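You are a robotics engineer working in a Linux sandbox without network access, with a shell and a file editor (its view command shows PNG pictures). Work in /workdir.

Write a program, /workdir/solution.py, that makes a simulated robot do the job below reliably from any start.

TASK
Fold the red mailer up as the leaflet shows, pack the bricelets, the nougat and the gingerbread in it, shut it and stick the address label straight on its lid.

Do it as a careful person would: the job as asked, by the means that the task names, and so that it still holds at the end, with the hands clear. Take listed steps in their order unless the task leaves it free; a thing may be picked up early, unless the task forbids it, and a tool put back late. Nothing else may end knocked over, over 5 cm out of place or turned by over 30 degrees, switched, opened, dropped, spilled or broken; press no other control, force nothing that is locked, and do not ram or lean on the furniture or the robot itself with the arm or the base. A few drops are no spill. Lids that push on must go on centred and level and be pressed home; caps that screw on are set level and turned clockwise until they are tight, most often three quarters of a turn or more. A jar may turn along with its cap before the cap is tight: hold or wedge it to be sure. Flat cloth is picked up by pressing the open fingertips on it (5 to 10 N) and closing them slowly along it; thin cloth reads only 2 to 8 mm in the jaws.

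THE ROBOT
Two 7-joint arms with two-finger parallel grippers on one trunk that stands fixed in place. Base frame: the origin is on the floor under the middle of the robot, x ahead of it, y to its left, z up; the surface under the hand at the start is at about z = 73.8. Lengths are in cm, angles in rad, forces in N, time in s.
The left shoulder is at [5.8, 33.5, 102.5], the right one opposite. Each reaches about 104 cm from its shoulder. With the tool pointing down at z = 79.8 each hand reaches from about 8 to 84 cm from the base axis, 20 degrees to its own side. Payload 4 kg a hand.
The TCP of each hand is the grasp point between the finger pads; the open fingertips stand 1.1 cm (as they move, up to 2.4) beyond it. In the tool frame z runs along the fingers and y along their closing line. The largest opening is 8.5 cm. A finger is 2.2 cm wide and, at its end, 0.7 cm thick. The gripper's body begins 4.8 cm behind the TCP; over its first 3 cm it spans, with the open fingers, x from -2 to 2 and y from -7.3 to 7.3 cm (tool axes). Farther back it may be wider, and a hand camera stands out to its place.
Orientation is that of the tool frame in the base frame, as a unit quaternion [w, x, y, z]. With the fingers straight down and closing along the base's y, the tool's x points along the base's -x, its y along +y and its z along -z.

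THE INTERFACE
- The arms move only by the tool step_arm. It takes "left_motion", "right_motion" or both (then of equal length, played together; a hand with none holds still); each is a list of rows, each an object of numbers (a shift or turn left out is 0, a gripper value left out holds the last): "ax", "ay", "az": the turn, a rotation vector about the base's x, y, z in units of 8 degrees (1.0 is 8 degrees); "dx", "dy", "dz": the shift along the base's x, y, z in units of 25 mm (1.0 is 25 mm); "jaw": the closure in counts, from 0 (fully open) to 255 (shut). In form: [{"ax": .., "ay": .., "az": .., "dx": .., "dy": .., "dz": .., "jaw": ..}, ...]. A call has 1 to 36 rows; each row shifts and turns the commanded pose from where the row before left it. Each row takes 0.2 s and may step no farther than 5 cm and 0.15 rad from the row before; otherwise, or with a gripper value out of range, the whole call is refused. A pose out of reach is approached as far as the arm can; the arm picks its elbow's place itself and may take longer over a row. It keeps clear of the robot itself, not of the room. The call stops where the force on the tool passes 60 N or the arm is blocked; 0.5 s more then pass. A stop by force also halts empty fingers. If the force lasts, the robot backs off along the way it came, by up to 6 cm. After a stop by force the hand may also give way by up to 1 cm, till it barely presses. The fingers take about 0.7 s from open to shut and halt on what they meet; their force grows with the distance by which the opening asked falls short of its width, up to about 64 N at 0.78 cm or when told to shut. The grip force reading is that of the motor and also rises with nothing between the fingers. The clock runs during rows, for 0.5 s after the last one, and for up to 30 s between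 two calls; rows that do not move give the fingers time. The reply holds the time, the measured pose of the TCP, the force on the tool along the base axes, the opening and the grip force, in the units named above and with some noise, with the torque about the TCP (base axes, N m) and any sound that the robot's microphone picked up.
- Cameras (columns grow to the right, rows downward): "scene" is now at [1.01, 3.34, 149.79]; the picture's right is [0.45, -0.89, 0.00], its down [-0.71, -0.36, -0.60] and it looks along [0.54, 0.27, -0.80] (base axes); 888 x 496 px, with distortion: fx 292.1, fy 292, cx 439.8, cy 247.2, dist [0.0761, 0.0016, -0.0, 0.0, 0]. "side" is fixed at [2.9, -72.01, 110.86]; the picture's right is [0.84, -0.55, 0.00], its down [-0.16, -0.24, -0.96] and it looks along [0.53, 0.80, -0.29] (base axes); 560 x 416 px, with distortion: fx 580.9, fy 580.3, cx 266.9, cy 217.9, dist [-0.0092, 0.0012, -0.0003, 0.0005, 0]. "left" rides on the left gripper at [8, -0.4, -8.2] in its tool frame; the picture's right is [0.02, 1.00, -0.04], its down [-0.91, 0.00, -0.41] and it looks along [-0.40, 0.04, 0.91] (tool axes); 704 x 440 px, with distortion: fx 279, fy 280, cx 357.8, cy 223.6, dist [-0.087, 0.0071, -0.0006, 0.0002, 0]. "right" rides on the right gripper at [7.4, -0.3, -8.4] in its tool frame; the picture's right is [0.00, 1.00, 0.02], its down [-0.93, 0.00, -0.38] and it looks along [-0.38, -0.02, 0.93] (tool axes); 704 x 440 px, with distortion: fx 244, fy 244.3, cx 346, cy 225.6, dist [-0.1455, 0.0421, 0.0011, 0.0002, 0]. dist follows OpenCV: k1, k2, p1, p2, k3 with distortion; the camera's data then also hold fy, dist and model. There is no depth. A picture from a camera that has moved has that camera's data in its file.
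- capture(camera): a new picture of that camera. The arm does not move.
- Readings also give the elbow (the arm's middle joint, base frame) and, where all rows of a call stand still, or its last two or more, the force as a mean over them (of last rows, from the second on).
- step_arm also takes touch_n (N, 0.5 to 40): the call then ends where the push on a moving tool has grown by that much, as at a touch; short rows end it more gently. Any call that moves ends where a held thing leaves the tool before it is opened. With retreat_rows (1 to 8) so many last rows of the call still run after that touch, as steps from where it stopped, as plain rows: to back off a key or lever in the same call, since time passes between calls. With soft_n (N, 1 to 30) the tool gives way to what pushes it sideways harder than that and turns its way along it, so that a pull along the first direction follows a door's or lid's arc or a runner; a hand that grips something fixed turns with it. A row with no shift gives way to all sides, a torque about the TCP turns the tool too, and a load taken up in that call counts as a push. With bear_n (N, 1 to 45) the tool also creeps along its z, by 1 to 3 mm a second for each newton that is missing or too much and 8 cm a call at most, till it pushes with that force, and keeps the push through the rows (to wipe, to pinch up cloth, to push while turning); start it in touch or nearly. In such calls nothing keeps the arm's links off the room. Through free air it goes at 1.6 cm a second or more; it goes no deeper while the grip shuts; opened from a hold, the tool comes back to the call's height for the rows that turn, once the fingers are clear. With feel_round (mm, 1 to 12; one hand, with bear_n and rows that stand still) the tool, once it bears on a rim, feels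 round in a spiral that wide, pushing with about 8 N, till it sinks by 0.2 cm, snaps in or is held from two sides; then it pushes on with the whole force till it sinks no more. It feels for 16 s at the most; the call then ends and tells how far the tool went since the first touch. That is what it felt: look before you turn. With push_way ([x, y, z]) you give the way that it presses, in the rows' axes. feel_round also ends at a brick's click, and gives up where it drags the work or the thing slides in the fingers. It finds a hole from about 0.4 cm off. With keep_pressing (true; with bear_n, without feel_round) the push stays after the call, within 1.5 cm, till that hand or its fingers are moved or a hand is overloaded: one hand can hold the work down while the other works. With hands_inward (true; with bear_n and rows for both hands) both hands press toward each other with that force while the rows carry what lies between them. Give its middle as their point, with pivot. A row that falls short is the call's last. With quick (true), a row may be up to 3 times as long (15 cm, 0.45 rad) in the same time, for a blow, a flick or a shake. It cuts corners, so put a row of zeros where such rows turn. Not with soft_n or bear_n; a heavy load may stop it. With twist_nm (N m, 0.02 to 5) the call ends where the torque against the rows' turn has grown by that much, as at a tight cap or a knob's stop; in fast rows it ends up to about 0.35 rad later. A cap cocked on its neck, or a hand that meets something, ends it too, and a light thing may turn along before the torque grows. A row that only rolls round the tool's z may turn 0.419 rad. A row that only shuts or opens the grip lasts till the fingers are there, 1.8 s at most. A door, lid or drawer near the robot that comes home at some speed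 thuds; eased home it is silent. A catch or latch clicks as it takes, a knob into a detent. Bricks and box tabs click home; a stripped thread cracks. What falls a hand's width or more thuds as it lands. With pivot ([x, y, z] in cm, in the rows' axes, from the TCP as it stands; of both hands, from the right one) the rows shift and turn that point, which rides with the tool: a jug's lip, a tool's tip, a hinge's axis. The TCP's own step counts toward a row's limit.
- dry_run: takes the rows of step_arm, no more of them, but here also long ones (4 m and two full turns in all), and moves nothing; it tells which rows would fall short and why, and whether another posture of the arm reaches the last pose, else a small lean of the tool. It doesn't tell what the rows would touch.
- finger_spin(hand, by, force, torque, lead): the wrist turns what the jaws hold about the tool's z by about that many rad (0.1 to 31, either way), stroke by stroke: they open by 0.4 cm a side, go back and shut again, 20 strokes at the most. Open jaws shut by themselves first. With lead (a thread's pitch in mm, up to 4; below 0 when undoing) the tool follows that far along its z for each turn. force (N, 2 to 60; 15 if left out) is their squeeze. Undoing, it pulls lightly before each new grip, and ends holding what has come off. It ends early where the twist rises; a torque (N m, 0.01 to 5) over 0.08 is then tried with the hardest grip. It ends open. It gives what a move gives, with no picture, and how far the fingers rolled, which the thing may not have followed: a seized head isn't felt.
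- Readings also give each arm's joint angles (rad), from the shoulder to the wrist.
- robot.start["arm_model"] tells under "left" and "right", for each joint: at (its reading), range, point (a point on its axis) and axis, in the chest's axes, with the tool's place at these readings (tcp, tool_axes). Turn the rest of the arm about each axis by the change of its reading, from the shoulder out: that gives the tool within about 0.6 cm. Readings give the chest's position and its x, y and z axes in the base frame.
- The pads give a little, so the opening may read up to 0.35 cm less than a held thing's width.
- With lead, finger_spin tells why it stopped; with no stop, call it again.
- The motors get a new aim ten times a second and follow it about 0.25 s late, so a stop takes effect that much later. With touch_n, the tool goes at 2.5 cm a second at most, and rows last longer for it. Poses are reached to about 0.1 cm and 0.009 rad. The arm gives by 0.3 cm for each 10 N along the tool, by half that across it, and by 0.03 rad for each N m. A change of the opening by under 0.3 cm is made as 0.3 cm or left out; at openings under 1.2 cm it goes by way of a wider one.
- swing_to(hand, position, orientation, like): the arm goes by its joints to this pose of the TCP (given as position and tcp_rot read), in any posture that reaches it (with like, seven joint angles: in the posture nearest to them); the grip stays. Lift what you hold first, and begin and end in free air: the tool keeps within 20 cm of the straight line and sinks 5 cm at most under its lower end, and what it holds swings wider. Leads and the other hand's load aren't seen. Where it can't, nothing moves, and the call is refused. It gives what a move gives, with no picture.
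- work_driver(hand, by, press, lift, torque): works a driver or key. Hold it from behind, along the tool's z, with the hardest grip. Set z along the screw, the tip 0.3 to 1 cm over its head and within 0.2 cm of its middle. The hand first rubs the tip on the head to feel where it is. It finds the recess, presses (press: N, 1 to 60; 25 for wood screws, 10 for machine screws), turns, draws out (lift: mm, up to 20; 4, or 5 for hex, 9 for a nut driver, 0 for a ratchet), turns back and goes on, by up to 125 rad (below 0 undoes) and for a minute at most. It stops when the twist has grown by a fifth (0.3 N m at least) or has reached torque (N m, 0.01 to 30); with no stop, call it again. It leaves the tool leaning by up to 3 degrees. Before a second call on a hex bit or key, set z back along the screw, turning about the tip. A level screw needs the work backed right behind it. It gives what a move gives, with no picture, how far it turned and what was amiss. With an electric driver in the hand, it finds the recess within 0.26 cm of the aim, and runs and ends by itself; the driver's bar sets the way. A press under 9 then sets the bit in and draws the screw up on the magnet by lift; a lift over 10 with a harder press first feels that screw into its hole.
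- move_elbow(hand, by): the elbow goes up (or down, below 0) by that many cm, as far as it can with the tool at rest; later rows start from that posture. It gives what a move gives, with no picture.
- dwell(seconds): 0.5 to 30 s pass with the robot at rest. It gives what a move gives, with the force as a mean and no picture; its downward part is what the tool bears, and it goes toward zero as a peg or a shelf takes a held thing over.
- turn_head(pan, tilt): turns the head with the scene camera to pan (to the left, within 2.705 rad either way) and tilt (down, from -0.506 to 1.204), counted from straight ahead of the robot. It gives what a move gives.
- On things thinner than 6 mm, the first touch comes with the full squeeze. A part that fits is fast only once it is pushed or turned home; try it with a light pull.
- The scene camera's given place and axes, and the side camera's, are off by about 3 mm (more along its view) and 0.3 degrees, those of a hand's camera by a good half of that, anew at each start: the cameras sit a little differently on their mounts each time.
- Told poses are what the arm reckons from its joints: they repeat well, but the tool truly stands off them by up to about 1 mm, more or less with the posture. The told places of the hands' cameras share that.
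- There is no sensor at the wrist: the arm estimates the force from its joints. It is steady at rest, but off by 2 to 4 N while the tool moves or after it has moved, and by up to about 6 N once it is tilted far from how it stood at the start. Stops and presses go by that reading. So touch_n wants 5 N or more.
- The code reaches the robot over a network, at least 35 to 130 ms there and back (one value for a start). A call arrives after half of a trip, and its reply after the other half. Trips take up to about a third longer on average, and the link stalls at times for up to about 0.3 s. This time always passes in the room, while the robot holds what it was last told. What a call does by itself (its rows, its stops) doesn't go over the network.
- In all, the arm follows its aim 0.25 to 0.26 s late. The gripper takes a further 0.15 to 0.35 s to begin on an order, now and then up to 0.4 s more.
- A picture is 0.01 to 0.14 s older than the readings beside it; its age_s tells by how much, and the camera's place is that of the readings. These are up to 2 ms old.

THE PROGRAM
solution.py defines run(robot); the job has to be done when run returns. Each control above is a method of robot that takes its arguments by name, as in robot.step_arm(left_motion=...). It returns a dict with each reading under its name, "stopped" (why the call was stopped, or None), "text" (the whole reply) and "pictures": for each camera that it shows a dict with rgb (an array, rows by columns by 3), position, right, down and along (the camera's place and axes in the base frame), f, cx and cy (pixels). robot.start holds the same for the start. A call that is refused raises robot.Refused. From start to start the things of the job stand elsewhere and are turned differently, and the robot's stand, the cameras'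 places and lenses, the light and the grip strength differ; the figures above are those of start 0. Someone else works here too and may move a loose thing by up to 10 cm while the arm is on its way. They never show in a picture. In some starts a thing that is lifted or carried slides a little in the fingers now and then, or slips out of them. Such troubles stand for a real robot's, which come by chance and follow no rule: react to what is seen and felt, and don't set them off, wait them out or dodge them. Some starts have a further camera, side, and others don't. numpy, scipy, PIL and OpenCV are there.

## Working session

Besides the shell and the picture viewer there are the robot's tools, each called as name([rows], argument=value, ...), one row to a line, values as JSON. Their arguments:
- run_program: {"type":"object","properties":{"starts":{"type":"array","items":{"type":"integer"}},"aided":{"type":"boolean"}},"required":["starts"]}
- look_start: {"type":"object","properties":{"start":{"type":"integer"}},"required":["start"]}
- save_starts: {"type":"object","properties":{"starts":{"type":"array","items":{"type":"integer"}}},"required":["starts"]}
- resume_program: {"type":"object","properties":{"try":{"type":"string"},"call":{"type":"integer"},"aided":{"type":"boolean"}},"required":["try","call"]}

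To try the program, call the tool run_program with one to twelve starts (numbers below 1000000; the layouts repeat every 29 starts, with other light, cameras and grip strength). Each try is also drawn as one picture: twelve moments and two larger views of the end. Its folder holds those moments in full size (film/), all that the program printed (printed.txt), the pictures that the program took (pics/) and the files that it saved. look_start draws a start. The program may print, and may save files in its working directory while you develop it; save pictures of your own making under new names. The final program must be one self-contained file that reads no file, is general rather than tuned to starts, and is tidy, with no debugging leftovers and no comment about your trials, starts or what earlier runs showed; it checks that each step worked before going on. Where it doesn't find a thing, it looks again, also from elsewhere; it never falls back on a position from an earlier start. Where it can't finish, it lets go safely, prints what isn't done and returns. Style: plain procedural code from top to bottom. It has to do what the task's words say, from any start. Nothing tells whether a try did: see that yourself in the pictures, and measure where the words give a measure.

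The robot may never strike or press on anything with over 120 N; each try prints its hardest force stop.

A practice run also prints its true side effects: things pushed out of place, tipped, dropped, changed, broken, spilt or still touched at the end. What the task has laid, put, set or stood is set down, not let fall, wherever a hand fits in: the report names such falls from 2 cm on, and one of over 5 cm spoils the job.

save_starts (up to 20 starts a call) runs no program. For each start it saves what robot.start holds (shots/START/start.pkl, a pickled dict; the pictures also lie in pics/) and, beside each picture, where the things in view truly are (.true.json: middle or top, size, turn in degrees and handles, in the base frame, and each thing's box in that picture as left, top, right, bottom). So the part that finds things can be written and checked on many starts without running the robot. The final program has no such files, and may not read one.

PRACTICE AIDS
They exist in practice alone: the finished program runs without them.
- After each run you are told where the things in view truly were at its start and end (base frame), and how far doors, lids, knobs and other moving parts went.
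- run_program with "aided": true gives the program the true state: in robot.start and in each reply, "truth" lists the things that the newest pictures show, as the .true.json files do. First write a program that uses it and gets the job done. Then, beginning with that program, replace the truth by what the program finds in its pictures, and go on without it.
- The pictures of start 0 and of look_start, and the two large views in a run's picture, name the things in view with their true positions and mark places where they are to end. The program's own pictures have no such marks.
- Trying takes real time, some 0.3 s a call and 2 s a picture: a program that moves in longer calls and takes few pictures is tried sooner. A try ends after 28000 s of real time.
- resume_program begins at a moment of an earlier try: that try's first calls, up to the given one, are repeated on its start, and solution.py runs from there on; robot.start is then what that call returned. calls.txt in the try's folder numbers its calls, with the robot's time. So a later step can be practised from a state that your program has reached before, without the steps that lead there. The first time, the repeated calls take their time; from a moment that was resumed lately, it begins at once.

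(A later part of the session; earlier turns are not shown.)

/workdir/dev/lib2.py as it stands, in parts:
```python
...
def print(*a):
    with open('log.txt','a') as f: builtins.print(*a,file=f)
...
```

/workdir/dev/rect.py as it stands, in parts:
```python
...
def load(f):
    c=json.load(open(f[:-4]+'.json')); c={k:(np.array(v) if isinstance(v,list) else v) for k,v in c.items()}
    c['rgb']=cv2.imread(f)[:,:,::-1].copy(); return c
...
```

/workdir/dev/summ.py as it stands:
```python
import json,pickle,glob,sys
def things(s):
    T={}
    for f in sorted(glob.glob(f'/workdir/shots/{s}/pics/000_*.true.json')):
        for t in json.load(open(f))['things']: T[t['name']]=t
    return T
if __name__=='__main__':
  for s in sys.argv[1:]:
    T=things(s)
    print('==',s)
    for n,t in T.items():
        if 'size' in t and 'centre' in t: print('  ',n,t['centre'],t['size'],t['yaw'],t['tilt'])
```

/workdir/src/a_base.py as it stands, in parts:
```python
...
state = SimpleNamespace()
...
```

```bash
cd /workdir && ls runs | tail -6; cut -c1-210 runs/036_start0/log.txt | sed -n '12,140p'
```

```text
034_start5
035_start5
036_start0
036_start10
036_start11
036_start2
!STOP stopped in row 17 (left hand): the force on the tool changed by as much as was asked; the commanded 
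#18 calibrate:622 L(-19.1 9.1 30.9) g8.51/0 F(-0 -1 1) | (-0.2 -0.8 0.1) 0 t0 
=box x=42.11 y=10.42 yaw=-86.4 fit=0.99 | (-0.2 -0.8 0.1) 0 t0 
=cal x=41.21 y=10.70 z=73.76 yaw=-86.5 floor=0.0 front=0.0 back=0.0 lid=0.0 tuck=0.0 front ear-1=0.0 back ear-1=0.0 wing-1=0.0 outer-1=0.0 top-1=0.0 inner-1=0.0 front ear1=0.0 back ear1=0.0 wing1=0.0 outer1=0.0
=edge x=25.59 y=9.75 z=73.76 yaw=-86.5 fit=0.87
=label x=47.28 y=40.15 z=81.26 yaw=-64.2 length=10.0 width=7.48 fit=1.00 | err (0.0 0.0 -0.0) -0.2 [10.0, 9.1, 0.0] t0
=nougat x=46.09 y=-25.55 z=75.36 length=10.7 width=4.30 yaw=56.2 fit=1.00 | err (-0.7 0.4 0.8) 0.2 [11.0, 3.8, 1.6] t0
=bricelets x=34.29 y=-21.91 z=75.36 length=12.4 width=5.36 yaw=107.2 fit=1.00 | err (-0.4 0.2 0.8) 0.2 [12.5, 5.2, 1.7] t0
=gingerbread x=57.01 y=-20.92 z=75.36 length=9.5 width=5.95 yaw=56.3 fit=1.00 | err (-0.8 0.3 0.8) 0.3 [9.5, 5.2, 1.6] t0
STEP 1 make_room () call 25 t 39.1 [-0.658, 0.621, -1.302, 1.408, 0.593, 1.546, 2.541] [-0.578, 0.513, -1.063, 1.401, 0.449, 1.485, 2.67]
=places x=34.48 y=3.49 z=73.76 yaw=-86.5 x=52.72 y=4.60 z=73.76 yaw=-90.0
#26 pick:725 R(41.1 -1.9 12.2) g8.51/0 F(-0 -1 2) | (-0.2 -0.8 0.1) 0 t0 
=nougat x=46.63 y=-25.91 z=75.36 length=10.9 width=3.84 yaw=55.8 fit=1.00 | err (-0.2 -0.0 0.8) -0.2 [11.0, 3.8, 1.6] t0
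#28 pick:735 R(36.7 2.2 3.3) g5.47/0 F(1 -0 1) | (-0.2 -0.8 0.1) 0 t0 
=nougat x=46.68 y=-25.82 z=75.36 length=10.9 width=3.77 yaw=55.7 fit=1.00 | err (-0.1 0.1 0.8) -0.3 [11.0, 3.8, 1.6] t0
#30 pick:738 R(36.7 2.2 0.7) g5.47/0 F(2 -1 2) | (-0.2 -0.8 0.1) 0 t0 
#31 pick:740 R(36.7 2.2 0.5) g4.19/0 F(1 -1 2) | (-0.2 -0.8 0.1) 0 t0 
#32 pick:740 R(36.7 2.2 0.4) g3.80/0 F(-1 -2 3) | (-0.2 -0.8 0.1) 0 t0 
#33 pick:740 R(36.7 2.2 0.4) g3.60/5 F(-0 -1 2) | (-0.2 -0.8 0.1) 0 t0 
#34 pick:740 R(36.7 2.2 0.4) g3.20/7 F(-0 -1 3) | (-0.2 -0.8 0.1) 0 t0 
!TEXT heard: crack
#35 pick:740 R(36.7 2.2 0.4) g2.95/8 F(-0 -1 3) | (-0.2 -0.8 0.1) 0 t0 
#36 pick:743 R(36.8 2.2 3.1) g2.95/8 F(0 0 0) | (-0.2 -0.8 0.1) 0 t0 
#37 set_aside:754 R(40.3 -0.5 3.0) g2.95/8 F(-1 -0 1) | (-0.2 -0.8 0.1) 0 t0 
#38 set_aside:756 R(40.3 -0.5 0.4) g2.95/8 F(0 1 2) | (-0.2 -0.8 0.1) 0 t0 
#39 set_aside:757 R(40.3 -0.5 0.8) g5.53/0 F(0 0 3) | (-0.2 -0.8 0.1) 0 t0 
#40 set_aside:758 R(41.2 5.3 31.0) g8.32/0 F(-0 1 0) | (-0.2 -0.8 0.1) 0 t0 
=nougat x=43.66 y=-29.24 z=75.36 length=10.6 width=3.69 yaw=55.8 fit=0.93 | err (-0.6 0.4 0.8) -0.2 [11.0, 3.8, 1.6] t0
#42 pick:725 R(26.2 -11.1 11.9) g8.32/0 F(2 1 1) | (-0.2 -0.8 0.1) 0 t0 
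=bricelets x=34.49 y=-22.02 z=75.36 length=12.4 width=5.12 yaw=107.0 fit=1.00 | err (-0.2 0.1 0.8) -0.0 [12.5, 5.2, 1.7] t0
#44 pick:735 R(32.1 -9.5 3.4) g6.71/0 F(1 2 2) | (-0.2 -0.8 0.1) 0 t0 
=bricelets x=34.50 y=-22.05 z=75.36 length=12.4 width=5.08 yaw=106.9 fit=1.00 | err (-0.2 0.1 0.8) -0.1 [12.5, 5.2, 1.7] t0
#46 pick:738 R(32.1 -9.4 0.8) g6.71/0 F(-0 1 2) | (-0.2 -0.8 0.1) 0 t0 
#47 pick:740 R(32.1 -9.4 0.5) g5.40/0 F(1 0 1) | (-0.2 -0.8 0.1) 0 t0 
#48 pick:740 R(32.1 -9.5 0.5) g5.17/2 F(0 -0 1) | (-0.2 -0.8 0.1) 0 t0 
#49 pick:740 R(32.1 -9.4 0.5) g4.84/5 F(0 0 2) | (-0.2 -0.8 0.1) 0 t0 
#50 pick:740 R(32.1 -9.4 0.5) g4.55/6 F(1 -0 4) | (-0.2 -0.8 0.1) 0 t0 
!TEXT heard: crack
#51 pick:740 R(32.1 -9.4 0.4) g4.28/7 F(1 0 5) | (-0.2 -0.8 0.1) 0 t0 
#52 pick:740 R(32.1 -9.4 0.4) g3.92/8 F(0 -0 4) | (-0.2 -0.8 0.1) 0 t0 
#53 pick:743 R(32.1 -9.5 2.9) g3.92/8 F(1 2 0) | (-0.2 -0.8 0.1) 0 t0 
#54 set_aside:754 R(47.2 9.4 2.8) g3.92/8 F(0 -1 -0) | (-0.2 -0.8 0.1) 0 t0 
#55 set_aside:756 R(47.2 9.5 0.4) g3.92/8 F(0 1 1) | (-0.2 -0.8 0.1) 0 t0 
#56 set_aside:757 R(47.2 9.5 1.0) g6.77/0 F(0 1 0) | (-0.2 -0.8 0.1) 0 t0 
#57 set_aside:758 R(41.0 5.6 31.0) g8.35/0 F(-0 0 2) | (-0.2 -0.8 0.1) 0 t0 
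=bricelets x=53.97 y=-35.94 z=75.36 length=12.9 width=4.17 yaw=0.1 fit=1.00 | err (-0.4 0.2 0.8) 0.1 [12.5, 5.2, 1.7] t0
#59 pick:725 R(37.1 9.6 11.9) g8.35/0 F(-1 0 1) | (-0.2 -0.8 0.1) 0 t0 
=gingerbread x=57.68 y=-21.22 z=75.36 length=9.4 width=5.24 yaw=56.0 fit=1.00 | err (-0.1 -0.0 0.8) 0.0 [9.5, 5.2, 1.6] t0
#61 pick:735 R(32.6 13.9 3.6) g6.84/0 F(-1 -1 2) | (-0.2 -0.8 0.1) 0 t0 
=gingerbread x=57.85 y=-21.03 z=75.36 length=9.4 width=5.12 yaw=56.0 fit=1.00 | err (0.0 0.2 0.8) -0.0 [9.5, 5.2, 1.6] t0
#63 pick:738 R(32.7 13.8 0.9) g6.84/0 F(1 1 1) | (-0.2 -0.8 0.1) 0 t0 
#64 pick:740 R(32.7 13.8 0.7) g5.56/1 F(1 1 1) | (-0.2 -0.8 0.1) 0 t0 
#65 pick:740 R(32.7 13.8 0.6) g5.24/0 F(0 2 1) | (-0.2 -0.8 0.1) 0 t0 
#66 pick:740 R(32.7 13.9 0.6) g4.97/7 F(0 2 2) | (-0.2 -0.8 0.1) 0 t0 
#67 pick:740 R(32.6 13.9 0.6) g4.72/8 F(1 2 3) | (-0.2 -0.8 0.1) 0 t0 
!TEXT heard: crack
#68 pick:743 R(32.7 13.8 3.1) g4.72/8 F(-0 1 -2) | (-0.2 -0.8 0.1) 0 t0 
#69 set_aside:754 R(36.7 18.9 3.1) g4.72/8 F(-0 -1 0) | (-0.2 -0.8 0.1) 0 t0 
#70 set_aside:756 R(36.7 18.9 0.6) g4.72/8 F(2 2 1) | (-0.2 -0.8 0.1) 0 t0 
#71 set_aside:757 R(36.7 18.9 1.1) g6.84/0 F(2 2 1) | (-0.2 -0.8 0.1) 0 t0 
#72 set_aside:758 R(41.0 5.5 31.1) g8.51/0 F(-1 -0 -0) | (-0.2 -0.8 0.1) 0 t0 
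=gingerbread x=62.50 y=-24.75 z=75.36 length=9.4 width=5.68 yaw=56.2 fit=1.00 | err (-0.9 0.3 0.8) 0.2 [9.5, 5.2, 1.6] t0
STEP 2 raise_front () call 73 t 118.2 [-0.658, 0.621, -1.3, 1.408, 0.592, 1.546, 2.539] [-0.668, 0.763, -1.532, 1.395, 0.771, 1.676, 2.391]
=box x=41.21 y=10.69 yaw=-86.5 fit=0.99 | (0.1 0.1 0.1) 0 t0 
#75 press_floor:816 L(-4.0 2.6 1.4) g8.51/0 F(-2 -0 1) | (0.1 0.1 0.1) 0 t0 
=box x=41.19 y=10.69 yaw=-86.5 fit=0.97 | (0.1 0.1 0.1) 0 t0 
#77 press_floor:819 L(-4.0 2.6 0.2) g8.57/2 F(-3 -4 20) | (0.1 0.1 0.1) 0 t0 
#78 bring:807 L(2.9 -4.2 -0.1) g8.71/5 F(1 5 10) | (7.4 -6.4 0.1) 1 t0 
=box x=35.23 y=2.98 yaw=-85.7 fit=0.99 | (0.1 0.1 0.1) 1 t0 
#80 bring:807 L(-4.9 1.7 -0.1) g8.71/5 F(1 5 9) | (-0.4 -0.5 0.1) -0 t0 
=box x=34.58 y=3.37 yaw=-86.3 fit=0.99 | (0.1 0.1 0.1) 0 t0 
#82 raise_front:852 R(6.1 -13.4 -2.7) g0.00/49 F(-0 -0 1) | (0.1 0.0 0.1) 0 t0 
#83 raise_front:855 R(6.1 -4.0 4.8) g0.00/48 F(-1 -2 0) | (0.1 0.1 0.1) 1 t0 fw=119
#84 raise_front:857 R(6.1 -11.9 9.7) g0.00/49 F(-1 -0 -1) | (0.1 0.1 0.1) 0 t0 fw=58
#85 pinch_front:829 R(5.1 -7.7 4.5) g8.48/0 F(1 0 0) | (0.1 0.1 0.1) 0 t0 fw=58
#86 pinch_front:830 R(5.1 -5.8 4.5) g0.20/58 F(1 -2 3) | (0.1 0.0 0.1) 0 t0 fw=90
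#87 pinch_front:831 L(-4.5 2.1 -0.2) g8.71/4 F(0 3 8) R(5.1 -5.8 4.5) g0.20/58 F(2 -2 1) | (0.1 0.0 0.1) 0 t0 fw=90
STEP 3 crease_back () call 87 t 153.8 [0.552, 0.716, -0.188, 2.04, 0.321, 0.408, -1.045] [0.079, 0.668, -0.731, 2.316, 0.838, 0.089, 0.171]
#88 crease_back:873 L(-4.6 1.9 2.3) g8.51/0 F(-1 1 -0) | (0.1 0.3 0.1) 0 t0 fw=90
!STOP stopped in row 1 (left hand): the held thing left the tool; the commanded pose is now the measured o
#89 crease_back:877 R(5.2 -5.6 4.5) g0.20/57 F(2 2 1) | (0.1 0.3 0.1) 0 t0 fw=90
#90 crease_back:879 L(-6.1 29.1 4.0) g0.00/50 F(-0 1 0) | (0.1 0.3 0.1) 0 t0 fw=90
#91 crease_back:880 L(-5.9 29.1 0.7) g0.00/54 F(-3 -1 16) | (0.1 0.3 0.1) 0 t0 fw=90
#92 crease_back:881 R(5.2 19.1 10.1) g0.20/58 F(2 10 15) | (0.2 11.8 3.9) 0 t158 bw=145 fw=-43 lid=13 row=-4
#93 crease_back:882 L(-5.9 29.2 0.7) g0.00/53 F(-3 0 16) R(5.2 19.1 10.1) g0.20/58 F(2 10 14) | (0.2 11.8 3.9) 0 t159 bw=147 fw=-44 lid=11 row=-2
#94 crease_back:883 R(5.1 6.0 16.3) g0.20/58 F(0 3 1) | (0.1 6.2 6.1) 0 t90 
#95 crease_back:884 L(-30.1 16.1 22.1) g0.00/50 F(-1 0 -0) | (0.2 6.2 6.1) 0 t89 bw=88
#96 crease_back:885 R(5.1 -5.6 4.6) g0.20/58 F(-0 -0 0) | (0.1 0.3 0.1) 0 t0 bw=61 fw=90
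=box x=34.68 y=3.37 yaw=-86.8 back=60.5 lid=-0.8 tuck=1.3 fit=1.00 | (0.1 0.2 0.1) 1 t0 bw=61 fw=90
#98 bring:807 R(4.6 12.1 4.5) g0.20/58 F(1 0 0) | (-0.1 18.3 0.1) -3 t0 bw=61 fw=90
=box x=52.63 y=4.54 yaw=-90.0 back=58.7 lid=1.5 tuck=2.8 fit=1.00 | (0.0 0.3 0.1) -0 t0 bw=61 fw=90
STEP 4 first_side () call 99 t 189.2 [-0.817, 0.899, -1.595, 1.627, 0.899, 1.555, 2.264] [-0.162, 0.981, -0.983, 1.803, 0.759, 0.562, 0.489]
#100 fold_ears:907 L(-13.5 9.8 2.3) g0.00/49 F(-2 1 1) | (0.0 0.3 0.1) -0 t0 fw=90
#101 fold_ears:908 L(-5.6 3.5 2.1) g0.00/50 F(0 0 2) | (0.0 0.3 0.1) -0 t0 bw=68 fw=90 lbe=148
#102 fold_ears:910 L(-5.6 3.5 2.1) g0.00/50 F(0 0 2) R(5.1 -5.6 4.6) g0.20/58 F(-1 1 0) | (0.0 0.3 0.1) -0 t0 bw=67 fw=90 lbe=147
#103 fold_ears:912 L(-13.0 0.1 3.0) g0.00/49 F(0 3 2) | (0.0 0.3 0.1) -0 t0 fw=90 lbe=83
#104 fold_ears:915 L(-12.7 -7.9 3.0) g0.00/50 F(0 2 2) | (0.0 0.3 0.1) -0 t0 fw=90 lbe=82
#105 fold_ears:916 L(-6.4 -2.3 3.0) g0.00/50 F(-2 1 1) | (0.0 0.2 0.1) 1 t0 bw=67 fw=90 lbe=82 lfe=145
#106 fold_ears:917 L(-6.4 -2.3 3.0) g0.00/50 F(-2 1 1) R(5.1 -5.7 4.6) g0.20/57 F(0 1 1) | (0.0 0.2 0.1) 1 t0 bw=67 fw=90 lbe=82 lfe=145
#107 fold_ears:918 L(-13.9 -2.8 10.1) g0.00/50 F(-1 2 -1) | (0.0 0.2 0.1) 1 t0 fw=90 lbe=82 lfe=81
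#108 stand_back_wall:926 L(-24.0 2.2 13.1) g0.00/50 F(0 1 1) | (0.0 0.3 0.1) 1 t0 bw=67 fw=90 lfe=81
=box x=52.73 y=4.57 yaw=-89.8 back=66.2 lid=-0.4 tuck=1.4 fit=0.94 | (0.1 0.2 0.1) 1 t0 bw=67 fw=90 lfe=81
#111 stand_back_wall:931 L(-9.4 15.6 12.0) g0.00/50 F(-2 1 0) | (0.1 0.1 0.1) 1 t0 bw=67 fw=90 lbe=82
#112 stand_back_wall:932 L(-9.4 6.5 12.1) g0.00/50 F(-1 3 0) | (0.1 0.1 0.1) 1 t0 bw=92 fw=90 lbe=82
#113 stand_back_wall:933 L(-9.3 10.2 12.1) g0.00/50 F(-2 0 -0) | (0.1 0.1 0.1) 1 t0 bw=80 fw=90 lbe=82
#114 stand_back_wall:934 L(-23.8 2.1 13.0) g0.00/50 F(-1 3 1) | (0.1 0.1 0.1) 1 t0 bw=80 fw=90 lfe=81
=box x=52.72 y=4.56 yaw=-89.7 back=79.0 lid=2.0 tuck=0.5 fit=0.96 | (0.1 0.1 0.1) 1 t0 bw=80 fw=90 lfe=81
#117 stand_back_wall:931 L(-9.6 15.7 12.0) g0.00/50 F(0 1 1) | (0.1 0.1 0.1) 1 t0 bw=80 fw=90
#118 stand_back_wall:932 L(-9.5 5.7 12.1) g0.00/50 F(-2 4 0) | (-0.0 -0.0 0.2) 1 t1 bw=92 fw=91 lbe=82 llw=4 lid=7
#119 stand_back_wall:933 L(-9.4 10.2 12.1) g0.00/50 F(-1 0 -1) | (0.1 0.2 0.1) -0 t0 bw=80 fw=90 lbe=82
#120 stand_back_wall:934 L(-23.8 2.4 13.1) g0.00/50 F(-2 2 0) | (0.1 0.2 0.1) -0 t0 bw=80 fw=90 lfe=81
=box x=52.77 y=4.57 yaw=-89.9 back=79.4 lid=1.7 tuck=0.0 fit=0.96 | (0.1 0.1 0.1) -0 t0 bw=80 fw=90 lfe=81
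#123 stand_back_wall:931 L(-9.5 15.7 12.0) g0.00/50 F(-1 2 0) | (0.1 0.1 0.1) -0 t0 bw=80 fw=90
#124 stand_back_wall:932 L(-9.6 4.7 12.2) g0.00/54 F(-1 4 0) | (-0.0 -0.1 0.3) 1 t2 bw=92 fw=92 lbe=82 lfe=81 llw=8 lid=14
#125 stand_back_wall:933 L(-9.4 10.2 12.2) g0.00/50 F(-2 1 -0) | (0.1 0.1 0.1) -0 t0 bw=80 fw=90 lbe=82
#126 stand_back_wall:934 L(-23.8 2.1 13.1) g0.00/50 F(-2 2 1) | (0.1 0.1 0.1) -0 t0 bw=80 fw=90 lfe=81
=box x=52.80 y=4.57 yaw=-89.8 back=79.7 lid=1.4 tuck=0.3 fit=0.94 | (0.1 0.1 0.1) -0 t0 bw=80 fw=90 lfe=81
#129 raise_flap:952 L(-24.7 -1.3 12.6) g0.00/50 F(-1 1 2) R(6.3 -5.8 6.6) g0.20/57 F(0 3 -1) | (0.4 0.1 3.2) 1 t12 bw=79 fw=90 lfe=81 row=2 rwt=6
#130 raise_flap:953 L(-24.7 -1.4 4.7) g0.00/50 F(-1 1 2) | (0.5 0.1 3.2) 1 t12 bw=79 fw=90 row=2 rwt=6
#131 raise_flap:954 L(-23.2 -1.4 4.7) g0.00/50 F(-0 0 1) | (0.4 0.1 3.2) 1 t12 bw=79 fw=90 row=2 rwt=6
#132 raise_flap:956 L(-20.9 -1.4 6.2) g0.00/51 F(-2 1 1) R(5.0 -7.2 4.3) g0.20/57 F(2 0 5) | (-0.0 0.2 0.1) -0 t0 fw=70 lbe=82 lfe=81 liw=10 low=29 lwt=10
#133 raise_flap:958 L(-10.0 -1.4 11.8) g0.00/50 F(-3 0 0) | (-0.0 0.2 0.1) -0 t0 fw=70 lbe=88 lfe=88 liw=6 low=85 lwt=7
#134 raise_flap:959 R(5.2 -5.7 4.7) g0.20/57 F(2 -1 7) | (0.1 0.2 0.1) -0 t0 fw=90 lbe=88 lfe=89 liw=5 low=86 lwt=6
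=box x=53.15 y=4.53 yaw=-90.6 outer-1=91.2 fit=0.66 | (0.0 -0.2 0.1) 1 t0 fw=90 lbe=88 lfe=89 liw=5 low=86 lwt=6
#137 roll_in:979 L(-13.5 -1.5 11.0) g6.88/0 F(-0 -0 1) | (0.0 -0.2 0.1) 1 t0 fw=90 lbe=88 lfe=89 liw=4 low=86 lwt=4
#138 roll_in:980 L(-7.4 -1.4 6.6) g6.88/0 F(-2 1 2) | (0.0 -0.2 0.1) 1 t0 bw=76 fw=90 lbe=97 lfe=90 liw=22 low=90 lwt=62
#139 roll_in:981 L(-7.4 -1.4 4.7) g3.96/1 F(0 1 3) | (0.0 -0.2 0.1) 1 t0 bw=77 fw=90 lbe=93 lfe=90 liw=86 low=90 lwt=44
#140 roll_in:983 L(-8.5 -1.4 4.5) g1.73/18 F(4 1 -1) | (0.0 -0.2 0.1) 1 t0 bw=77 fw=90 lbe=90 lfe=90 liw=119 low=90 lwt=38
#141 roll_in:984 L(-9.1 -1.4 4.5) g0.65/40 F(2 1 -0) | (0.0 -0.2 0.1) 1 t0 bw=78 fw=90 lbe=90 lfe=90 liw=128 low=90 lwt=50
```

```bash
cd /workdir && cut -c1-200 runs/036_start0/log.txt | sed -n '141,150p'; echo; grep -v '^=' runs/036_start2/log.txt | cut -c1-150 | sed -n '8,60p' | grep -v 'File\|raise\|\^'; echo; grep -v '^=' runs/036_start11/log.txt | cut -c1-150 | sed -n '8,70p'| grep -v 'File\|raise\|\^'
```

```text
#142 roll_in:985 L(-9.1 -1.4 4.5) g0.65/39 F(1 1 -0) R(5.1 -6.1 4.7) g0.20/58 F(-1 1 5) | (0.0 -0.2 0.1) 1 t0 bw=78 fw=90 lbe=90 lfe=90 liw=126 low=90 lwt=52
#143 roll_in:987 L(-8.9 -1.5 4.5) g3.04/1 F(2 -0 2) | (-0.1 -0.2 0.1) 1 t0 bw=79 fw=90 lbe=89 lfe=90 liw=110 low=90 lwt=41
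#144 roll_in:990 L(-11.9 -5.0 13.2) g4.00/0 F(-1 2 -0) | (-0.1 -0.2 0.1) 2 t0 fw=90 lfe=87 liw=71 low=50 lwt=29
STEP 5 second_side () call 144 t 288.3 [-0.328, 0.925, -1.311, 1.688, 0.932, 1.295, 1.972] [-0.058, 0.867, -0.77, 1.813, 0.407, 0.454, 0.785]
#145 leave_front:840 R(5.1 -6.1 4.9) g4.00/0 F(-0 1 -0) | (-0.4 3.2 0.1) 6 t0 fw=41 lbe=83 lfe=81 liw=71 low=50 lwt=29
#146 leave_front:841 R(8.2 -6.1 12.7) g4.00/0 F(1 -0 -1) | (-0.4 3.2 0.1) 6 t0 fw=41 lbe=83 lfe=81 liw=71 low=50 lwt=29
#147 second_side:1017 R(24.1 -5.8 16.3) g0.00/51 F(0 -1 2) | (-0.4 3.2 0.1) 6 t0 fw=41 lbe=83 lfe=81 liw=71 low=50 lwt=29
!lowfit x=54.94 y=3.90 z=73.76 yaw=-80.4 floor=0.0 front=83.4 back=71.3 lid=2.1 tuck=-0.5 front ear-1=90.0 back ear-1=90.0 wing-1=0.0 outer-1=90.0 top-1=82.0 inner-1=98.0 front ear1=0.0 back ear1=0.0 
!lowfit x=53.86 y=3.83 z=73.76 yaw=-77.4 floor=0.0 front=72.5 back=68.4 lid=-0.8 tuck=-1.2 front ear-1=90.0 back ear-1=90.0 wing-1=0.0 outer-1=90.0 top-1=82.0 inner-1=98.0 front ear1=0.0 back ear1=0.0
!FAIL Traceback (most recent call last):

#12 calibrate:614 L(-13.2 5.9 24.0) g8.51/0 F(0 -1 -1) R(13.2 6.0 24.1) g8.51/0 F(1 -2 0) | (-1.5 -5.5 1.2) -19 t0 
#15 calibrate:618 L(-37.2 -12.9 31.1) g8.51/0 F(1 1 -0) R(2.3 -0.2 12.0) g8.51/0 F(1 -0 1) | (0.4 -0.7 1.2) 0 t0 
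#16 calibrate:619 R(2.3 -0.1 3.0) g8.51/0 F(-1 -2 2) | (0.4 -0.7 1.2) 0 t0 
#17 calibrate:620 R(2.3 -0.1 1.3) g8.51/0 F(0 -1 3) | (0.4 -0.7 1.2) 0 t0 
!STOP stopped in row 13 (right hand): the force on the tool changed by as much as was asked; the commanded
#18 calibrate:622 R(19.7 6.9 30.7) g8.51/0 F(0 -0 1) | (0.4 -0.7 1.2) 0 t0 
STEP 1 make_room () call 25 t 38.0 [-0.602, 0.518, -1.098, 1.408, 0.456, 1.482, 2.662] [-0.635, 0.578, -1.218, 1.414, 0.534, 1.515, 2.594]
#26 pick:725 R(16.7 14.0 13.0) g8.51/0 F(0 -0 0) | (0.4 -0.7 1.2) 0 t0 
#28 pick:735 R(21.9 17.9 4.1) g5.44/0 F(1 -1 -0) | (0.4 -0.7 1.2) 0 t0 
#30 pick:738 R(21.9 17.9 1.4) g5.44/0 F(1 -1 1) | (0.4 -0.7 1.2) 0 t0 
#31 pick:740 R(21.9 17.9 1.2) g4.13/0 F(0 -1 1) | (0.4 -0.7 1.2) 0 t0 
#32 pick:740 R(21.9 17.9 1.2) g3.84/1 F(1 -1 1) | (0.4 -0.7 1.2) 0 t0 
#33 pick:740 R(21.9 17.9 1.2) g3.68/18 F(1 -1 1) | (0.4 -0.7 1.2) 0 t0 
#34 pick:743 R(21.9 17.9 3.8) g3.68/18 F(0 -2 -2) | (0.4 -0.7 1.2) 0 t0 
#35 set_aside:754 R(26.2 16.6 3.8) g3.68/18 F(-2 1 -2) | (0.4 -0.7 1.2) 0 t0 
#36 set_aside:756 R(26.2 16.7 1.3) g3.68/17 F(1 1 3) | (0.4 -0.7 1.2) 0 t0 
#37 set_aside:757 R(26.2 16.7 1.6) g5.44/0 F(1 1 4) | (0.4 -0.7 1.2) 0 t0 
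#38 set_aside:758 R(19.8 7.2 30.9) g8.40/0 F(1 0 0) | (0.4 -0.7 1.2) 0 t0 
#39 set_aside:758 R(19.6 6.9 31.6) g8.40/0 F(1 -0 -1) | (0.4 -0.7 1.2) 0 t0 
#41 pick:725 R(25.5 -5.3 12.6) g8.40/0 F(0 -0 1) | (0.4 -0.7 1.2) 0 t0 
#43 pick:735 R(23.4 0.4 4.0) g6.80/0 F(1 -0 2) | (0.4 -0.7 1.2) 0 t0 
#45 pick:738 R(23.4 0.4 1.3) g6.80/0 F(1 -1 2) | (0.4 -0.7 1.2) 0 t0 
#46 pick:740 R(23.3 0.4 1.3) g5.52/2 F(-1 -1 4) | (0.4 -0.7 1.2) 0 t0 
#47 pick:740 R(23.2 0.4 1.2) g5.20/4 F(-1 -3 7) | (0.4 -0.7 1.2) 0 t0 
#48 pick:740 R(23.1 0.4 1.3) g5.04/20 F(-2 -3 7) | (0.4 -0.7 1.2) 0 t0 
#49 pick:743 R(23.4 0.5 3.7) g5.04/19 F(-0 -1 0) | (0.4 -0.7 1.2) 0 t0 
#50 set_aside:754 R(39.0 16.4 3.5) g5.04/19 F(-0 -1 1) | (0.4 -0.7 1.2) 0 t0 
#51 set_aside:756 R(39.0 16.4 1.1) g5.04/19 F(-0 -1 2) | (0.4 -0.7 1.2) 0 t0 
#52 set_aside:757 R(39.0 16.4 1.5) g6.75/0 F(-0 -0 2) | (0.4 -0.7 1.2) 0 t0 
#53 set_aside:758 R(19.5 6.9 31.6) g8.51/0 F(2 -1 -1) | (0.4 -0.7 1.2) 0 t0 
#56 press_floor:816 R(3.7 2.5 1.0) g8.51/0 F(-0 1 2) | (-0.0 -0.0 0.1) -0 t0 
#58 press_floor:819 R(3.7 2.5 0.2) g8.56/3 F(5 -5 24) | (-0.0 -0.0 0.1) -0 t0 
#59 bring:807 R(-1.0 -1.1 0.1) g8.64/8 F(-0 9 16) | (-0.1 -0.1 0.1) -0 t0 
#61 bring:807 R(-3.0 -2.8 0.2) g8.56/1 F(1 -0 4) | (-0.1 -0.1 0.1) -0 t0 
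!STOP stopped in row 8 (right hand): the held thing left the tool; the commanded pose is now the measured 
#62 bring:807 R(-2.9 -6.7 0.2) g8.61/7 F(-5 9 15) | (-0.0 -0.2 0.1) -0 t0 
#64 bring:807 R(-2.3 -12.5 0.1) g8.56/1 F(-4 7 14) | (0.0 -0.4 0.1) 1 t0 
#66 bring:807 R(0.1 -17.0 0.1) g8.56/2 F(-3 10 16) | (0.2 -0.5 0.1) 1 t0 
#68 bring:807 R(4.5 -20.3 -0.7) g8.51/0 F(-0 1 0) | (0.0 -0.1 0.1) 0 t0 
#70 bring:807 R(9.4 -21.5 -0.7) g8.51/0 F(-1 1 1) | (0.0 -0.1 0.1) 0 t0 
!FAIL Traceback (most recent call last):
    try: f(*a)
    bring(-side, state.overhang)
<run_path>.Trouble: the mailer does not follow the hand

#72 let_go:1231 L(-37.6 -10.7 30.1) g8.51/0 F(1 -0 0) | (0.1 -0.1 0.1) 0 t0 

#12 calibrate:614 L(-13.2 6.0 24.0) g8.52/0 F(1 0 0) R(13.2 6.0 24.0) g8.52/0 F(1 -1 -0) | (3.8 -3.4 -0.5) 48 t0 
#15 calibrate:618 L(-2.2 0.3 12.0) g8.52/0 F(1 1 -1) R(27.6 -16.8 31.1) g8.52/0 F(-0 0 -2) | (0.0 -0.1 -0.5) 0 t0 
#16 calibrate:619 L(-2.1 0.2 3.0) g8.52/0 F(2 0 0) | (0.0 -0.1 -0.5) 0 t0 
#17 calibrate:620 L(-2.1 0.3 -0.4) g8.52/1 F(2 1 2) | (0.0 -0.1 -0.5) 0 t0 
!STOP stopped in row 21 (left hand): the force on the tool changed by as much as was asked; the commanded 
#18 calibrate:622 L(-12.9 27.7 30.8) g8.52/0 F(2 -0 0) | (0.0 -0.1 -0.5) 0 t0 
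STEP 1 make_room () call 25 t 52.6 [-0.658, 0.623, -1.307, 1.415, 0.6, 1.545, 2.532] [-0.599, 0.517, -1.101, 1.414, 0.463, 1.48, 2.655]
#27 press_floor:816 R(3.8 2.5 1.8) g8.52/0 F(-1 -0 -0) | (-0.0 0.1 0.1) 0 t0 
#29 press_floor:819 R(3.8 2.5 0.2) g8.56/0 F(-1 -3 9) | (-0.0 0.1 0.1) 0 t0 
#30 bring:807 R(2.2 -3.8 0.2) g8.64/4 F(3 2 8) | (-1.1 -1.2 0.1) -1 t0 
#32 bring:807 R(1.8 -4.0 0.2) g8.56/0 F(-0 1 2) | (-0.0 0.0 0.1) 0 t0 
!STOP stopped in row 11 (right hand): the held thing left the tool; the commanded pose is now the measured
#33 bring:807 R(-0.8 -5.8 0.2) g8.68/4 F(5 4 14) | (-0.2 -0.1 0.1) 0 t0 
#35 bring:807 R(-5.8 -5.4 0.1) g8.68/3 F(7 2 15) | (-0.3 0.0 0.1) -1 t0 
#37 bring:807 R(-8.8 -1.7 -0.0) g8.76/4 F(2 4 9) | (-0.3 0.1 0.1) -1 t0 
#39 bring:807 R(-8.8 -1.3 -0.2) g8.76/3 F(1 0 7) | (-0.0 0.1 0.1) -0 t0 
#40 bring:807 R(-8.8 -1.3 -0.2) g8.76/2 F(0 -1 6) | (-0.0 0.1 0.1) -0 t0 
#41 bring:807 R(-8.8 -1.3 -0.3) g8.76/3 F(-1 0 7) | (-0.0 0.1 0.1) -0 t0 
#42 bring:807 R(-8.2 2.1 -0.3) g8.76/2 F(3 4 6) | (-0.0 0.4 0.1) -1 t0 
#44 bring:807 R(-5.0 4.6 -0.1) g8.76/3 F(2 3 7) | (0.3 0.3 0.1) -1 t0 
!FAIL Traceback (most recent call last):
    try: f(*a)
    bring(-side, state.overhang)
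<run_path>.Trouble: the mailer does not follow the hand

#46 let_go:1231 L(-12.6 28.4 31.4) g8.52/0 F(3 1 -0) | (0.0 0.1 0.1) -0 t0 
#47 let_go:1232 L(-12.6 28.3 34.4) g8.52/0 F(1 1 -0) | (0.0 0.1 0.1) -0 t0 
#48 let_go:1231 R(-5.4 4.3 -0.1) g8.76/3 F(2 3 6) | (0.0 0.1 0.1) -0 t0 
#49 let_go:1232 R(-5.7 4.1 3.8) g8.52/0 F(-1 -1 -1) | (0.0 0.1 0.1) -0 t0 
!STOP stopped in row 3 (right hand): the held thing left the tool; the commanded pose is now the measured 
#50 let_go:1232 R(-5.4 4.2 20.9) g8.52/0 F(0 -1 -1) | (0.0 0.1 0.1) -0 t0 
```

```bash
cd /workdir && ls runs | tr '\n' ' '; echo; grep -n 'bw=' runs/025_start5/log.txt | cut -c1-190 | head -24; echo; grep -n 'bw=' runs/026_start5/log.txt | cut -c1-190 | head -40
```

```text
002_start0 003_start0 004_start0 005_start0 006_start0 007_start0 008_start0 009_start0 010_start0 011_start6 012_start0 013_start0 014_start0 015_start0 016_start0 017_start0 018_start0 019_start0 020_start0 021_start0 022_start0 023_start0 024_start1 024_start3 024_start5 024_start6 025_start5 025_start6 026_start5 027_start5 028_start5 029_start5 030_start5 031_start5 032_start5 033_start5 034_start5 035_start5 036_start0 036_start10 036_start11 036_start2 
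12:#25 over 155 L[-5.9 29.2  0.6] g0.00 F[-1 -1 13] R[ 5.  18.6 10. ] g0.19 F[ 0  8 14] | box [-0.1 11.4  3.9] 0 157 bw=146 fw=-43 lid=11 row=-3
13:#27 over 160 L[-5.9 29.2  0.6] g0.00 F[-1  0 12] R[ 5.  19.2  9.3] g0.19 F[-2 10 17] | box [-0.1 11.9  4. ] 0 165 bw=147 fw=-51 lid=17 row=-3
15:#32 down R[ 5.  -6.2  4.4] g0.19 F[0 0 2] | box [-0.  -0.4  0.2] 0 0 bw=63 fw=90 lid=2
16:#35 nudge L[-3.9  5.5 22.4] g0.00 F[-1  2  1] | box [-0.  -0.4  0.2] 0 0 bw=90 fw=90 lid=4
17:#36 nudged L[-3.9 12.  22.4] g0.00 F[0 2 1] | box [-0.  -0.4  0.2] 0 0 bw=85 fw=90 lid=4

1:#2 carried L[-26.4  -6.   24. ] g0.00 F[0 3 1] R[ 5.  -5.8  4.3] g0.19 F[ 0 -1  1] | box [-0.1  0.1  0.1] 0 0 bw=63 fw=90 lid=2
3:#5 ear L[-5.5  3.5  2.1] g0.00 F[-3  3  1] | box [-0.1  0.   0.1] 0 0 bw=68 fw=90 lbe=152 lid=2
5:#9 ear L[-6.4 -2.5  3. ] g0.00 F[-3  4  1] | box [-0.1 -0.1  0.1] 0 0 bw=68 fw=90 lbe=85 lfe=146
7:#13 nudge L[-5.9  6.1 22.5] g0.00 F[-1  2  1] | box [-0.2 -0.1  0.1] 0 0 bw=90 fw=90 lid=4
8:#15 nudged L[-5.9 11.1 22.5] g0.00 F[-1  2  0] | box [-0.2  0.   0.1] 0 0 bw=86 fw=90 lid=4
9:#17 rolled L[-24.8  -1.4  12.5] g0.00 F[-1  3  1] R[ 6.2 -5.8  6.3] g0.19 F[-2  0 -1] | box [ 0.3 -0.   3.2] 0 12 bw=84 fw=90 lid=4 row=2 rwt=6
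10:#19 under L[-23.3  -1.4   4.6] g0.00 F[-1  4  1] | box [ 0.3 -0.   3.3] 0 12 bw=84 fw=90 row=2 rwt=6
17:#29 over 90 L[-7.5 -1.4  6.4] g6.89 F[-2  2  2] | box [-0.1  0.   0.1] 0 0 bw=82 fw=90 lbe=90 lfe=90 liw=21 low=90 lwt=64
18:#31 down 5.2 L[-7.  -1.4  5.3] g4.97 F[-2  2  2] | box [0.  0.  0.1] 0 0 bw=84 fw=90 lbe=90 lfe=90 liw=30 low=90 lwt=84
19:#33 down 4.5 L[-7.5 -1.4  4.6] g3.84 F[-3  3  4] | box [ 0.1 -0.   0. ] 0 0 bw=84 fw=90 lbe=90 lfe=90 liw=39 low=90 lwt=90
20:#35 shut 2.5 L[-8.2 -1.4  4.3] g2.45 F[-2  1  0] | box [0.1 0.1 0.1] 0 0 bw=84 fw=90 lbe=90 lfe=90 liw=55 low=90 lwt=92
21:#37 shut 1.5 L[-8.6 -1.4  4.3] g1.49 F[-2  0  1] | box [0.1 0.1 0.1] 0 0 bw=84 fw=90 lbe=90 lfe=90 liw=70 low=90 lwt=93
23:#40 shut 0.6 L[-9.2 -1.5  4.3] g0.67 F[-2  3  1] | box [0.  0.  0.1] 0 0 bw=85 fw=90 lbe=90 lfe=90 liw=99 low=90 lwt=81
```

```bash
cd /workdir && for d in runs/024*; do echo $d; grep -n 'fw=1[3-9]' -A1 $d/log.txt | cut -c1-170 | head -30; done
```

```text
runs/024_start1
20:#32 over 145 R[ 6.1 -2.3  3.3] g0.00 F[ 2 -5  5] | box [0.5 0.2 0.1] 0 0 bw=61 fw=144 lfe=-11 rfe=-11
21:#33 over 160 R[ 6.  -1.6  2.5] g0.00 F[ 3 -7 13] | box [0.5 0.3 0.1] 2 0 bw=62 fw=154 lfe=-38 rfe=-38
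22:#34 over 170 R[ 6.1 -1.3  1.7] g0.00 F[ 4 -7 18] | box [0.5 0.3 0.1] 2 0 bw=62 fw=163 lfe=-72 rfe=-66
23:#35 over 180 R[ 6.  -1.3  1.5] g0.00 F[  7 -11  34] | box [0.5 0.4 0.1] 2 0 bw=62 fw=164 lfe=-75 rfe=-66
24:#36 held R[ 6.  -1.3  1.5] g0.00 F[  6 -11  34] | box [0.5 0.4 0.1] 2 0 bw=62 fw=165 lfe=-80 rfe=-66
25-#37 rest R[  6.1 -10.4   4.2] g0.00 F[ 0 -1  0] | box [0.5 0.4 0.1] 2 0 bw=62 fw=98 lfe=-44 rfe=-37
runs/024_start3
runs/024_start5
runs/024_start6
```

```bash
cd /workdir && grep -h -B1 'heard' runs/0{2[2-9],3[0-5]}*/log.txt | cut -c1-150 | head -40; echo; awk '{print}' runs/036_start0/joints.txt | awk 'NR%6==0' | cut -c1-130; nproc
```

```text
9 calibrate 0.23 0.408 -0.014 1.782 0.005 0.953 -1.819 0.737 0.602 0.138 1.442 -0.082 1.107 -2.159
26 pick -0.658 0.621 -1.3 1.408 0.593 1.546 2.539 -0.271 0.433 -0.429 2.005 0.246 0.761 0.674
34 pick -0.658 0.621 -1.3 1.408 0.593 1.546 2.539 -0.047 0.707 -0.295 1.962 0.37 0.527 0.466
40 set_aside -0.658 0.621 -1.3 1.408 0.593 1.546 2.539 -0.607 0.531 -1.117 1.407 0.475 1.494 2.646
49 pick -0.658 0.621 -1.3 1.408 0.592 1.546 2.539 0.316 0.574 -0.056 2.323 0.15 0.239 -1.782
55 set_aside -0.658 0.621 -1.3 1.408 0.592 1.546 2.539 -0.386 0.853 -0.508 1.698 0.562 0.738 -0.405
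64 pick -0.658 0.621 -1.3 1.408 0.592 1.546 2.539 -0.176 0.993 -0.721 1.51 0.752 0.932 0.19
70 set_aside -0.658 0.621 -1.3 1.408 0.592 1.546 2.539 -0.211 1.063 -0.714 1.316 0.726 1.03 0.363
80 bring 0.55 0.716 -0.188 2.04 0.323 0.405 -1.045 -0.668 0.763 -1.532 1.395 0.771 1.676 2.389
87 pinch_front 0.552 0.716 -0.188 2.04 0.321 0.408 -1.045 0.079 0.668 -0.731 2.316 0.838 0.089 0.171
93 crease_back -0.398 1.185 -0.986 1.562 0.817 0.555 0.843 -0.052 1.274 -1.152 0.946 0.48 1.461 0.829
101 fold_ears -0.644 1.379 -1.253 2.025 1.932 0.515 1.4 -0.161 0.977 -0.979 1.805 0.761 0.557 0.485
107 fold_ears -0.651 1.101 -1.421 1.799 0.949 1.045 2.152 -0.162 0.977 -0.981 1.806 0.761 0.557 0.489
117 stand_back_wall -0.469 1.405 -1.522 1.068 0.827 1.243 2.628 -0.161 0.977 -0.981 1.806 0.761 0.557 0.489
125 stand_back_wall -0.438 1.421 -1.538 1.016 0.756 1.433 2.658 -0.159 0.976 -0.977 1.806 0.759 0.555 0.485
133 raise_flap -0.586 1.126 -1.454 1.726 0.935 1.058 2.136 0.45 0.641 -0.154 2.19 0.485 -0.222 0.604
141 roll_in -0.202 1.082 -1.169 1.623 1.07 1.192 1.922 -0.056 0.866 -0.766 1.813 0.405 0.454 0.78
147 second_side -0.328 0.925 -1.309 1.688 0.932 1.295 1.972 -0.405 0.766 -1.236 1.71 0.763 1.241 2.114
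2
```

```bash
cd /workdir
python3 - <<'E'
import pickle
d=pickle.load(open('/workdir/runs/036_start0/state4.pkl','rb'))
print(d['readings'].keys()); print(d['readings']['text'][:600])
import numpy as np
from scipy.spatial.transform import Rotation as R
import glob
for f in sorted(glob.glob('/workdir/runs/036_*/state[1-5].pkl')):
    d=pickle.load(open(f,'rb'));o=[]
    for s,h in((-1,'left'),(1,'right')):
        w,x,y,z=d['readings'][h+'_tcp_rot']
        o+=[np.round(np.array(d['readings'][h+'_position'])-d['aim'][s][0],2),np.round(np.degrees((R.from_quat([x,y,z,w])*R.from_matrix(d['aim'][s][1]).inv()).as_rotvec()),1)]
    print(f[18:],*o)
E
```

```text
dict_keys(['stopped', 'text', 't', 'left_position', 'left_tcp_rot', 'left_contact_force', 'left_torque', 'left_finger_gap', 'left_grip_force', 'left_joint angles', 'left_elbow', 'right_position', 'right_tcp_rot', 'right_contact_force', 'right_torque', 'right_finger_gap', 'right_grip_force', 'right_joint angles', 'right_elbow', 'chest position', 'chest axes', 'head pan, tilt', 'arm_model', "left joints allow a turn about the tool's z of", "right joints allow a turn about the tool's z of", 'stopped in row 17 (left hand)', 'left_mean force', 'right_mean force', 'heard', 'stopped in row 1 (left hand)'])
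t: 189.2
left_position: [48.7, 34.4, 98.22]
left_tcp_rot: [0.0, -0.032, 0.999, 0.0]
left_contact_force: [0.3, 0.7, -0.7]
left_torque: [-0.07, -0.03, -0.07]
left_finger_gap: 0.0
left_grip_force: 50.0
left_joint angles: [-0.817, 0.899, -1.595, 1.627, 0.899, 1.555, 2.264]
left_elbow: [27.41, 57.5, 129.21]
right_position: [47.02, -1.6, 80.5]
right_tcp_rot: [-0.153, 0.689, 0.693, 0.147]
right_contact_force: [0.3, -0.5, 0.3]
right_torque: [0.0, -0.03, 0.03]
right_finger_gap: 0.2
right_grip_force: 57.8
right_joint angles: [-0.162, 0.981, -0.983, 1.803, 0.759, 0.562, 0.489]
right_elbow: [40.1, -39.39,
start0/state1.pkl [-0.03  0.1   0.  ] [-0.2 -0.  -0.1] [ 0.07 -0.25  0.17] [-0.3  0.1 -0.2]
start0/state2.pkl [-0.02  0.13 -0.03] [-0.2 -0.   0.1] [ 0.2  -0.11  0.22] [-0.3  0.   0. ]
start0/state3.pkl [0.32 0.11 0.36] [ 0.  -0.3  0.4] [ 0.08 -0.13  0.22] [0.1 0.6 0.5]
start0/state4.pkl [0.1  0.05 0.04] [ 0.  0. -0.] [ 0.2  -0.17  0.24] [ 0.3  0.4 -0.1]
start0/state5.pkl [ 0.04 -0.09  0.21] [ 0.1 -0.  -0.1] [ 0.21 -0.07  0.37] [ 0.4 -0.2  0. ]
start11/state1.pkl [-0.02  0.09 -0.13] [ 0.1 -0.2  0.1] [-0.07 -0.02  0.17] [-0.1 -0.3  0. ]
start11/state2.pkl [-0.02  0.09 -0.13] [ 0.1 -0.2  0.1] [-0.07 -0.02  0.17] [-0.1 -0.3  0. ]
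start2/state1.pkl [0.01 0.11 0.25] [-0.5 -0.3  0.2] [-0.12 -0.02 -0.14] [0.2 0.1 0.3]
start2/state2.pkl [0.   0.12 0.25] [-0.5 -0.3  0.2] [ 0.01  0.19 -0.38] [0.2 0.1 0.2]
```

```bash
cd /workdir && grep -rIl -i 'click' runs | head; grep -rIh -i 'click' runs | cut -c1-200 | head; grep -n "text" dev/lib2.py | head -5; python3 - <<'E'
import sys; sys.path.insert(0,'/workdir/dev')
from summ import things
for s in range(12):
    T=things(s); m=T['red mailer']; print(s,[round(x) for x in m['centre']],m['yaw'])
E
```

```text
runs/008_start0/solution.py
runs/036_start11/solution.py
runs/036_start10/solution.py
runs/006_start0/solution.py
runs/009_start0/solution.py
runs/007_start0/solution.py
runs/036_start0/solution.py
runs/004_start0/solution.py
runs/005_start0/solution.py
runs/036_start2/solution.py
        if 'sound' in l or 'click' in l or 'heard' in l: print('   SOUND',l)
    """One finger backs the outer wall while the other rolls the inner wall over; shutting the jaws clicks its tabs home."""
    """One finger backs the outer wall while the other rolls the inner wall over; shutting the jaws clicks its tabs home."""
        if 'sound' in l or 'click' in l or 'heard' in l: print('   SOUND',l)
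        if 'sound' in l or 'click' in l or 'heard' in l: print('   SOUND',l)
        if 'sound' in l or 'click' in l or 'heard' in l: print('   SOUND',l)
    """One finger backs the outer wall while the other rolls the inner wall over; shutting the jaws clicks its tabs home."""
        if 'sound' in l or 'click' in l or 'heard' in l: print('   SOUND',l)
        if 'sound' in l or 'click' in l or 'heard' in l: print('   SOUND',l)
    """One finger backs the outer wall while the other rolls the inner wall over; shutting the jaws clicks its tabs home."""
29:    for l in r['text'].split('\n'):
67:        if 'out of reach' in r['text']: raise RuntimeError('reach')
0 [41, 11, 74] -86.0
1 [51, 2, 74] -77.0
2 [49, -9, 75] -109.0
3 [43, 6, 74] -76.0
4 [42, -5, 75] -120.0
5 [46, 6, 74] -64.0
6 [58, 1, 75] -93.0
7 [53, 6, 73] -114.0
8 [43, -8, 75] -80.0
9 [58, -4, 74] -64.0
10 [57, 8, 74] -131.0
11 [41, 1, 73] -42.0
```

```bash
cd /workdir && sed -n 26,34p dev/lib2.py; grep -rIh -i 'TEXT\|SOUND' runs/0{26,28,29,33}*/log.txt | cut -c1-160 | sort | uniq -c | head; ls runs/036_start0 runs/036_start0/pics | tr '\n' ' '
```

```text
def note(r):
    S['r'].update(r); S['n']+=1
    for t in r.get('truth',[]): S['T'][t['name'].replace('red mailer ','')]=dict(t,t=S['r'].get('t'))
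    for l in r['text'].split('\n'):
        if l!='taken' and not l.startswith(('t:','left_','right_','chest','head pan','stopped in row')) and 'joints allow' not in l: print('   TEXT',l[:300])
    return r
def pose(h):
    r=S['r']; return np.array(r[h+'_position'],float), q2R(r[h+'_tcp_rot'])
def gap(h): return S['r'][h+'_finger_gap']
runs/036_start0: calls.txt film film.png joints.txt log.txt pics printed.txt solution.py spheres.pkl state0.pkl state1.pkl state2.pkl state3.pkl state4.pkl state5.pkl  runs/036_start0/pics: 000_left.json 000_left.png 000_right.json 000_right.png 000_scene.json 000_scene.png 000_side.json 000_side.png 004_scene.json 004_scene.png 006_left.json 006_left.png 007_right.json 007_right.png 011_left.json 011_left.png 012_right.json 012_right.png 014_left.json 014_left.png 015_right.json 015_right.png 023_scene.json 023_scene.png 024_scene.json 024_scene.png 025_scene.json 025_scene.png 026_scene.json 026_scene.png 027_scene.json 027_scene.png 028_scene.json 028_scene.png 029_scene.json 029_scene.png 031_right.json 031_right.png 034_right.json 034_right.png 049_scene.json 049_scene.png 052_right.json 052_right.png 054_right.json 054_right.png 071_scene.json 071_scene.png 073_right.json 073_right.png 076_right.json 076_right.png 089_scene.json 089_scene.png 090_scene.json 090_scene.png 093_scene.json 093_scene.png 097_scene.json 097_scene.png 099_scene.json 099_scene.png 120_scene.json 120_scene.png 122_scene.json 122_scene.png 134_scene.json 134_scene.png 135_left.json 135_left.png 140_scene.json 140_scene.png 141_left.json 141_left.png 147_scene.json 147_scene.png 148_left.json 148_left.png 154_scene.json 154_scene.png 155_left.json 155_left.png 162_scene.json 162_scene.png 163_right.json 163_right.png 176_scene.json 176_scene.png 177_left.json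 177_left.png 178_scene.json 178_scene.png 179_left.json 179_left.png 180_right.json 180_right.png 
```

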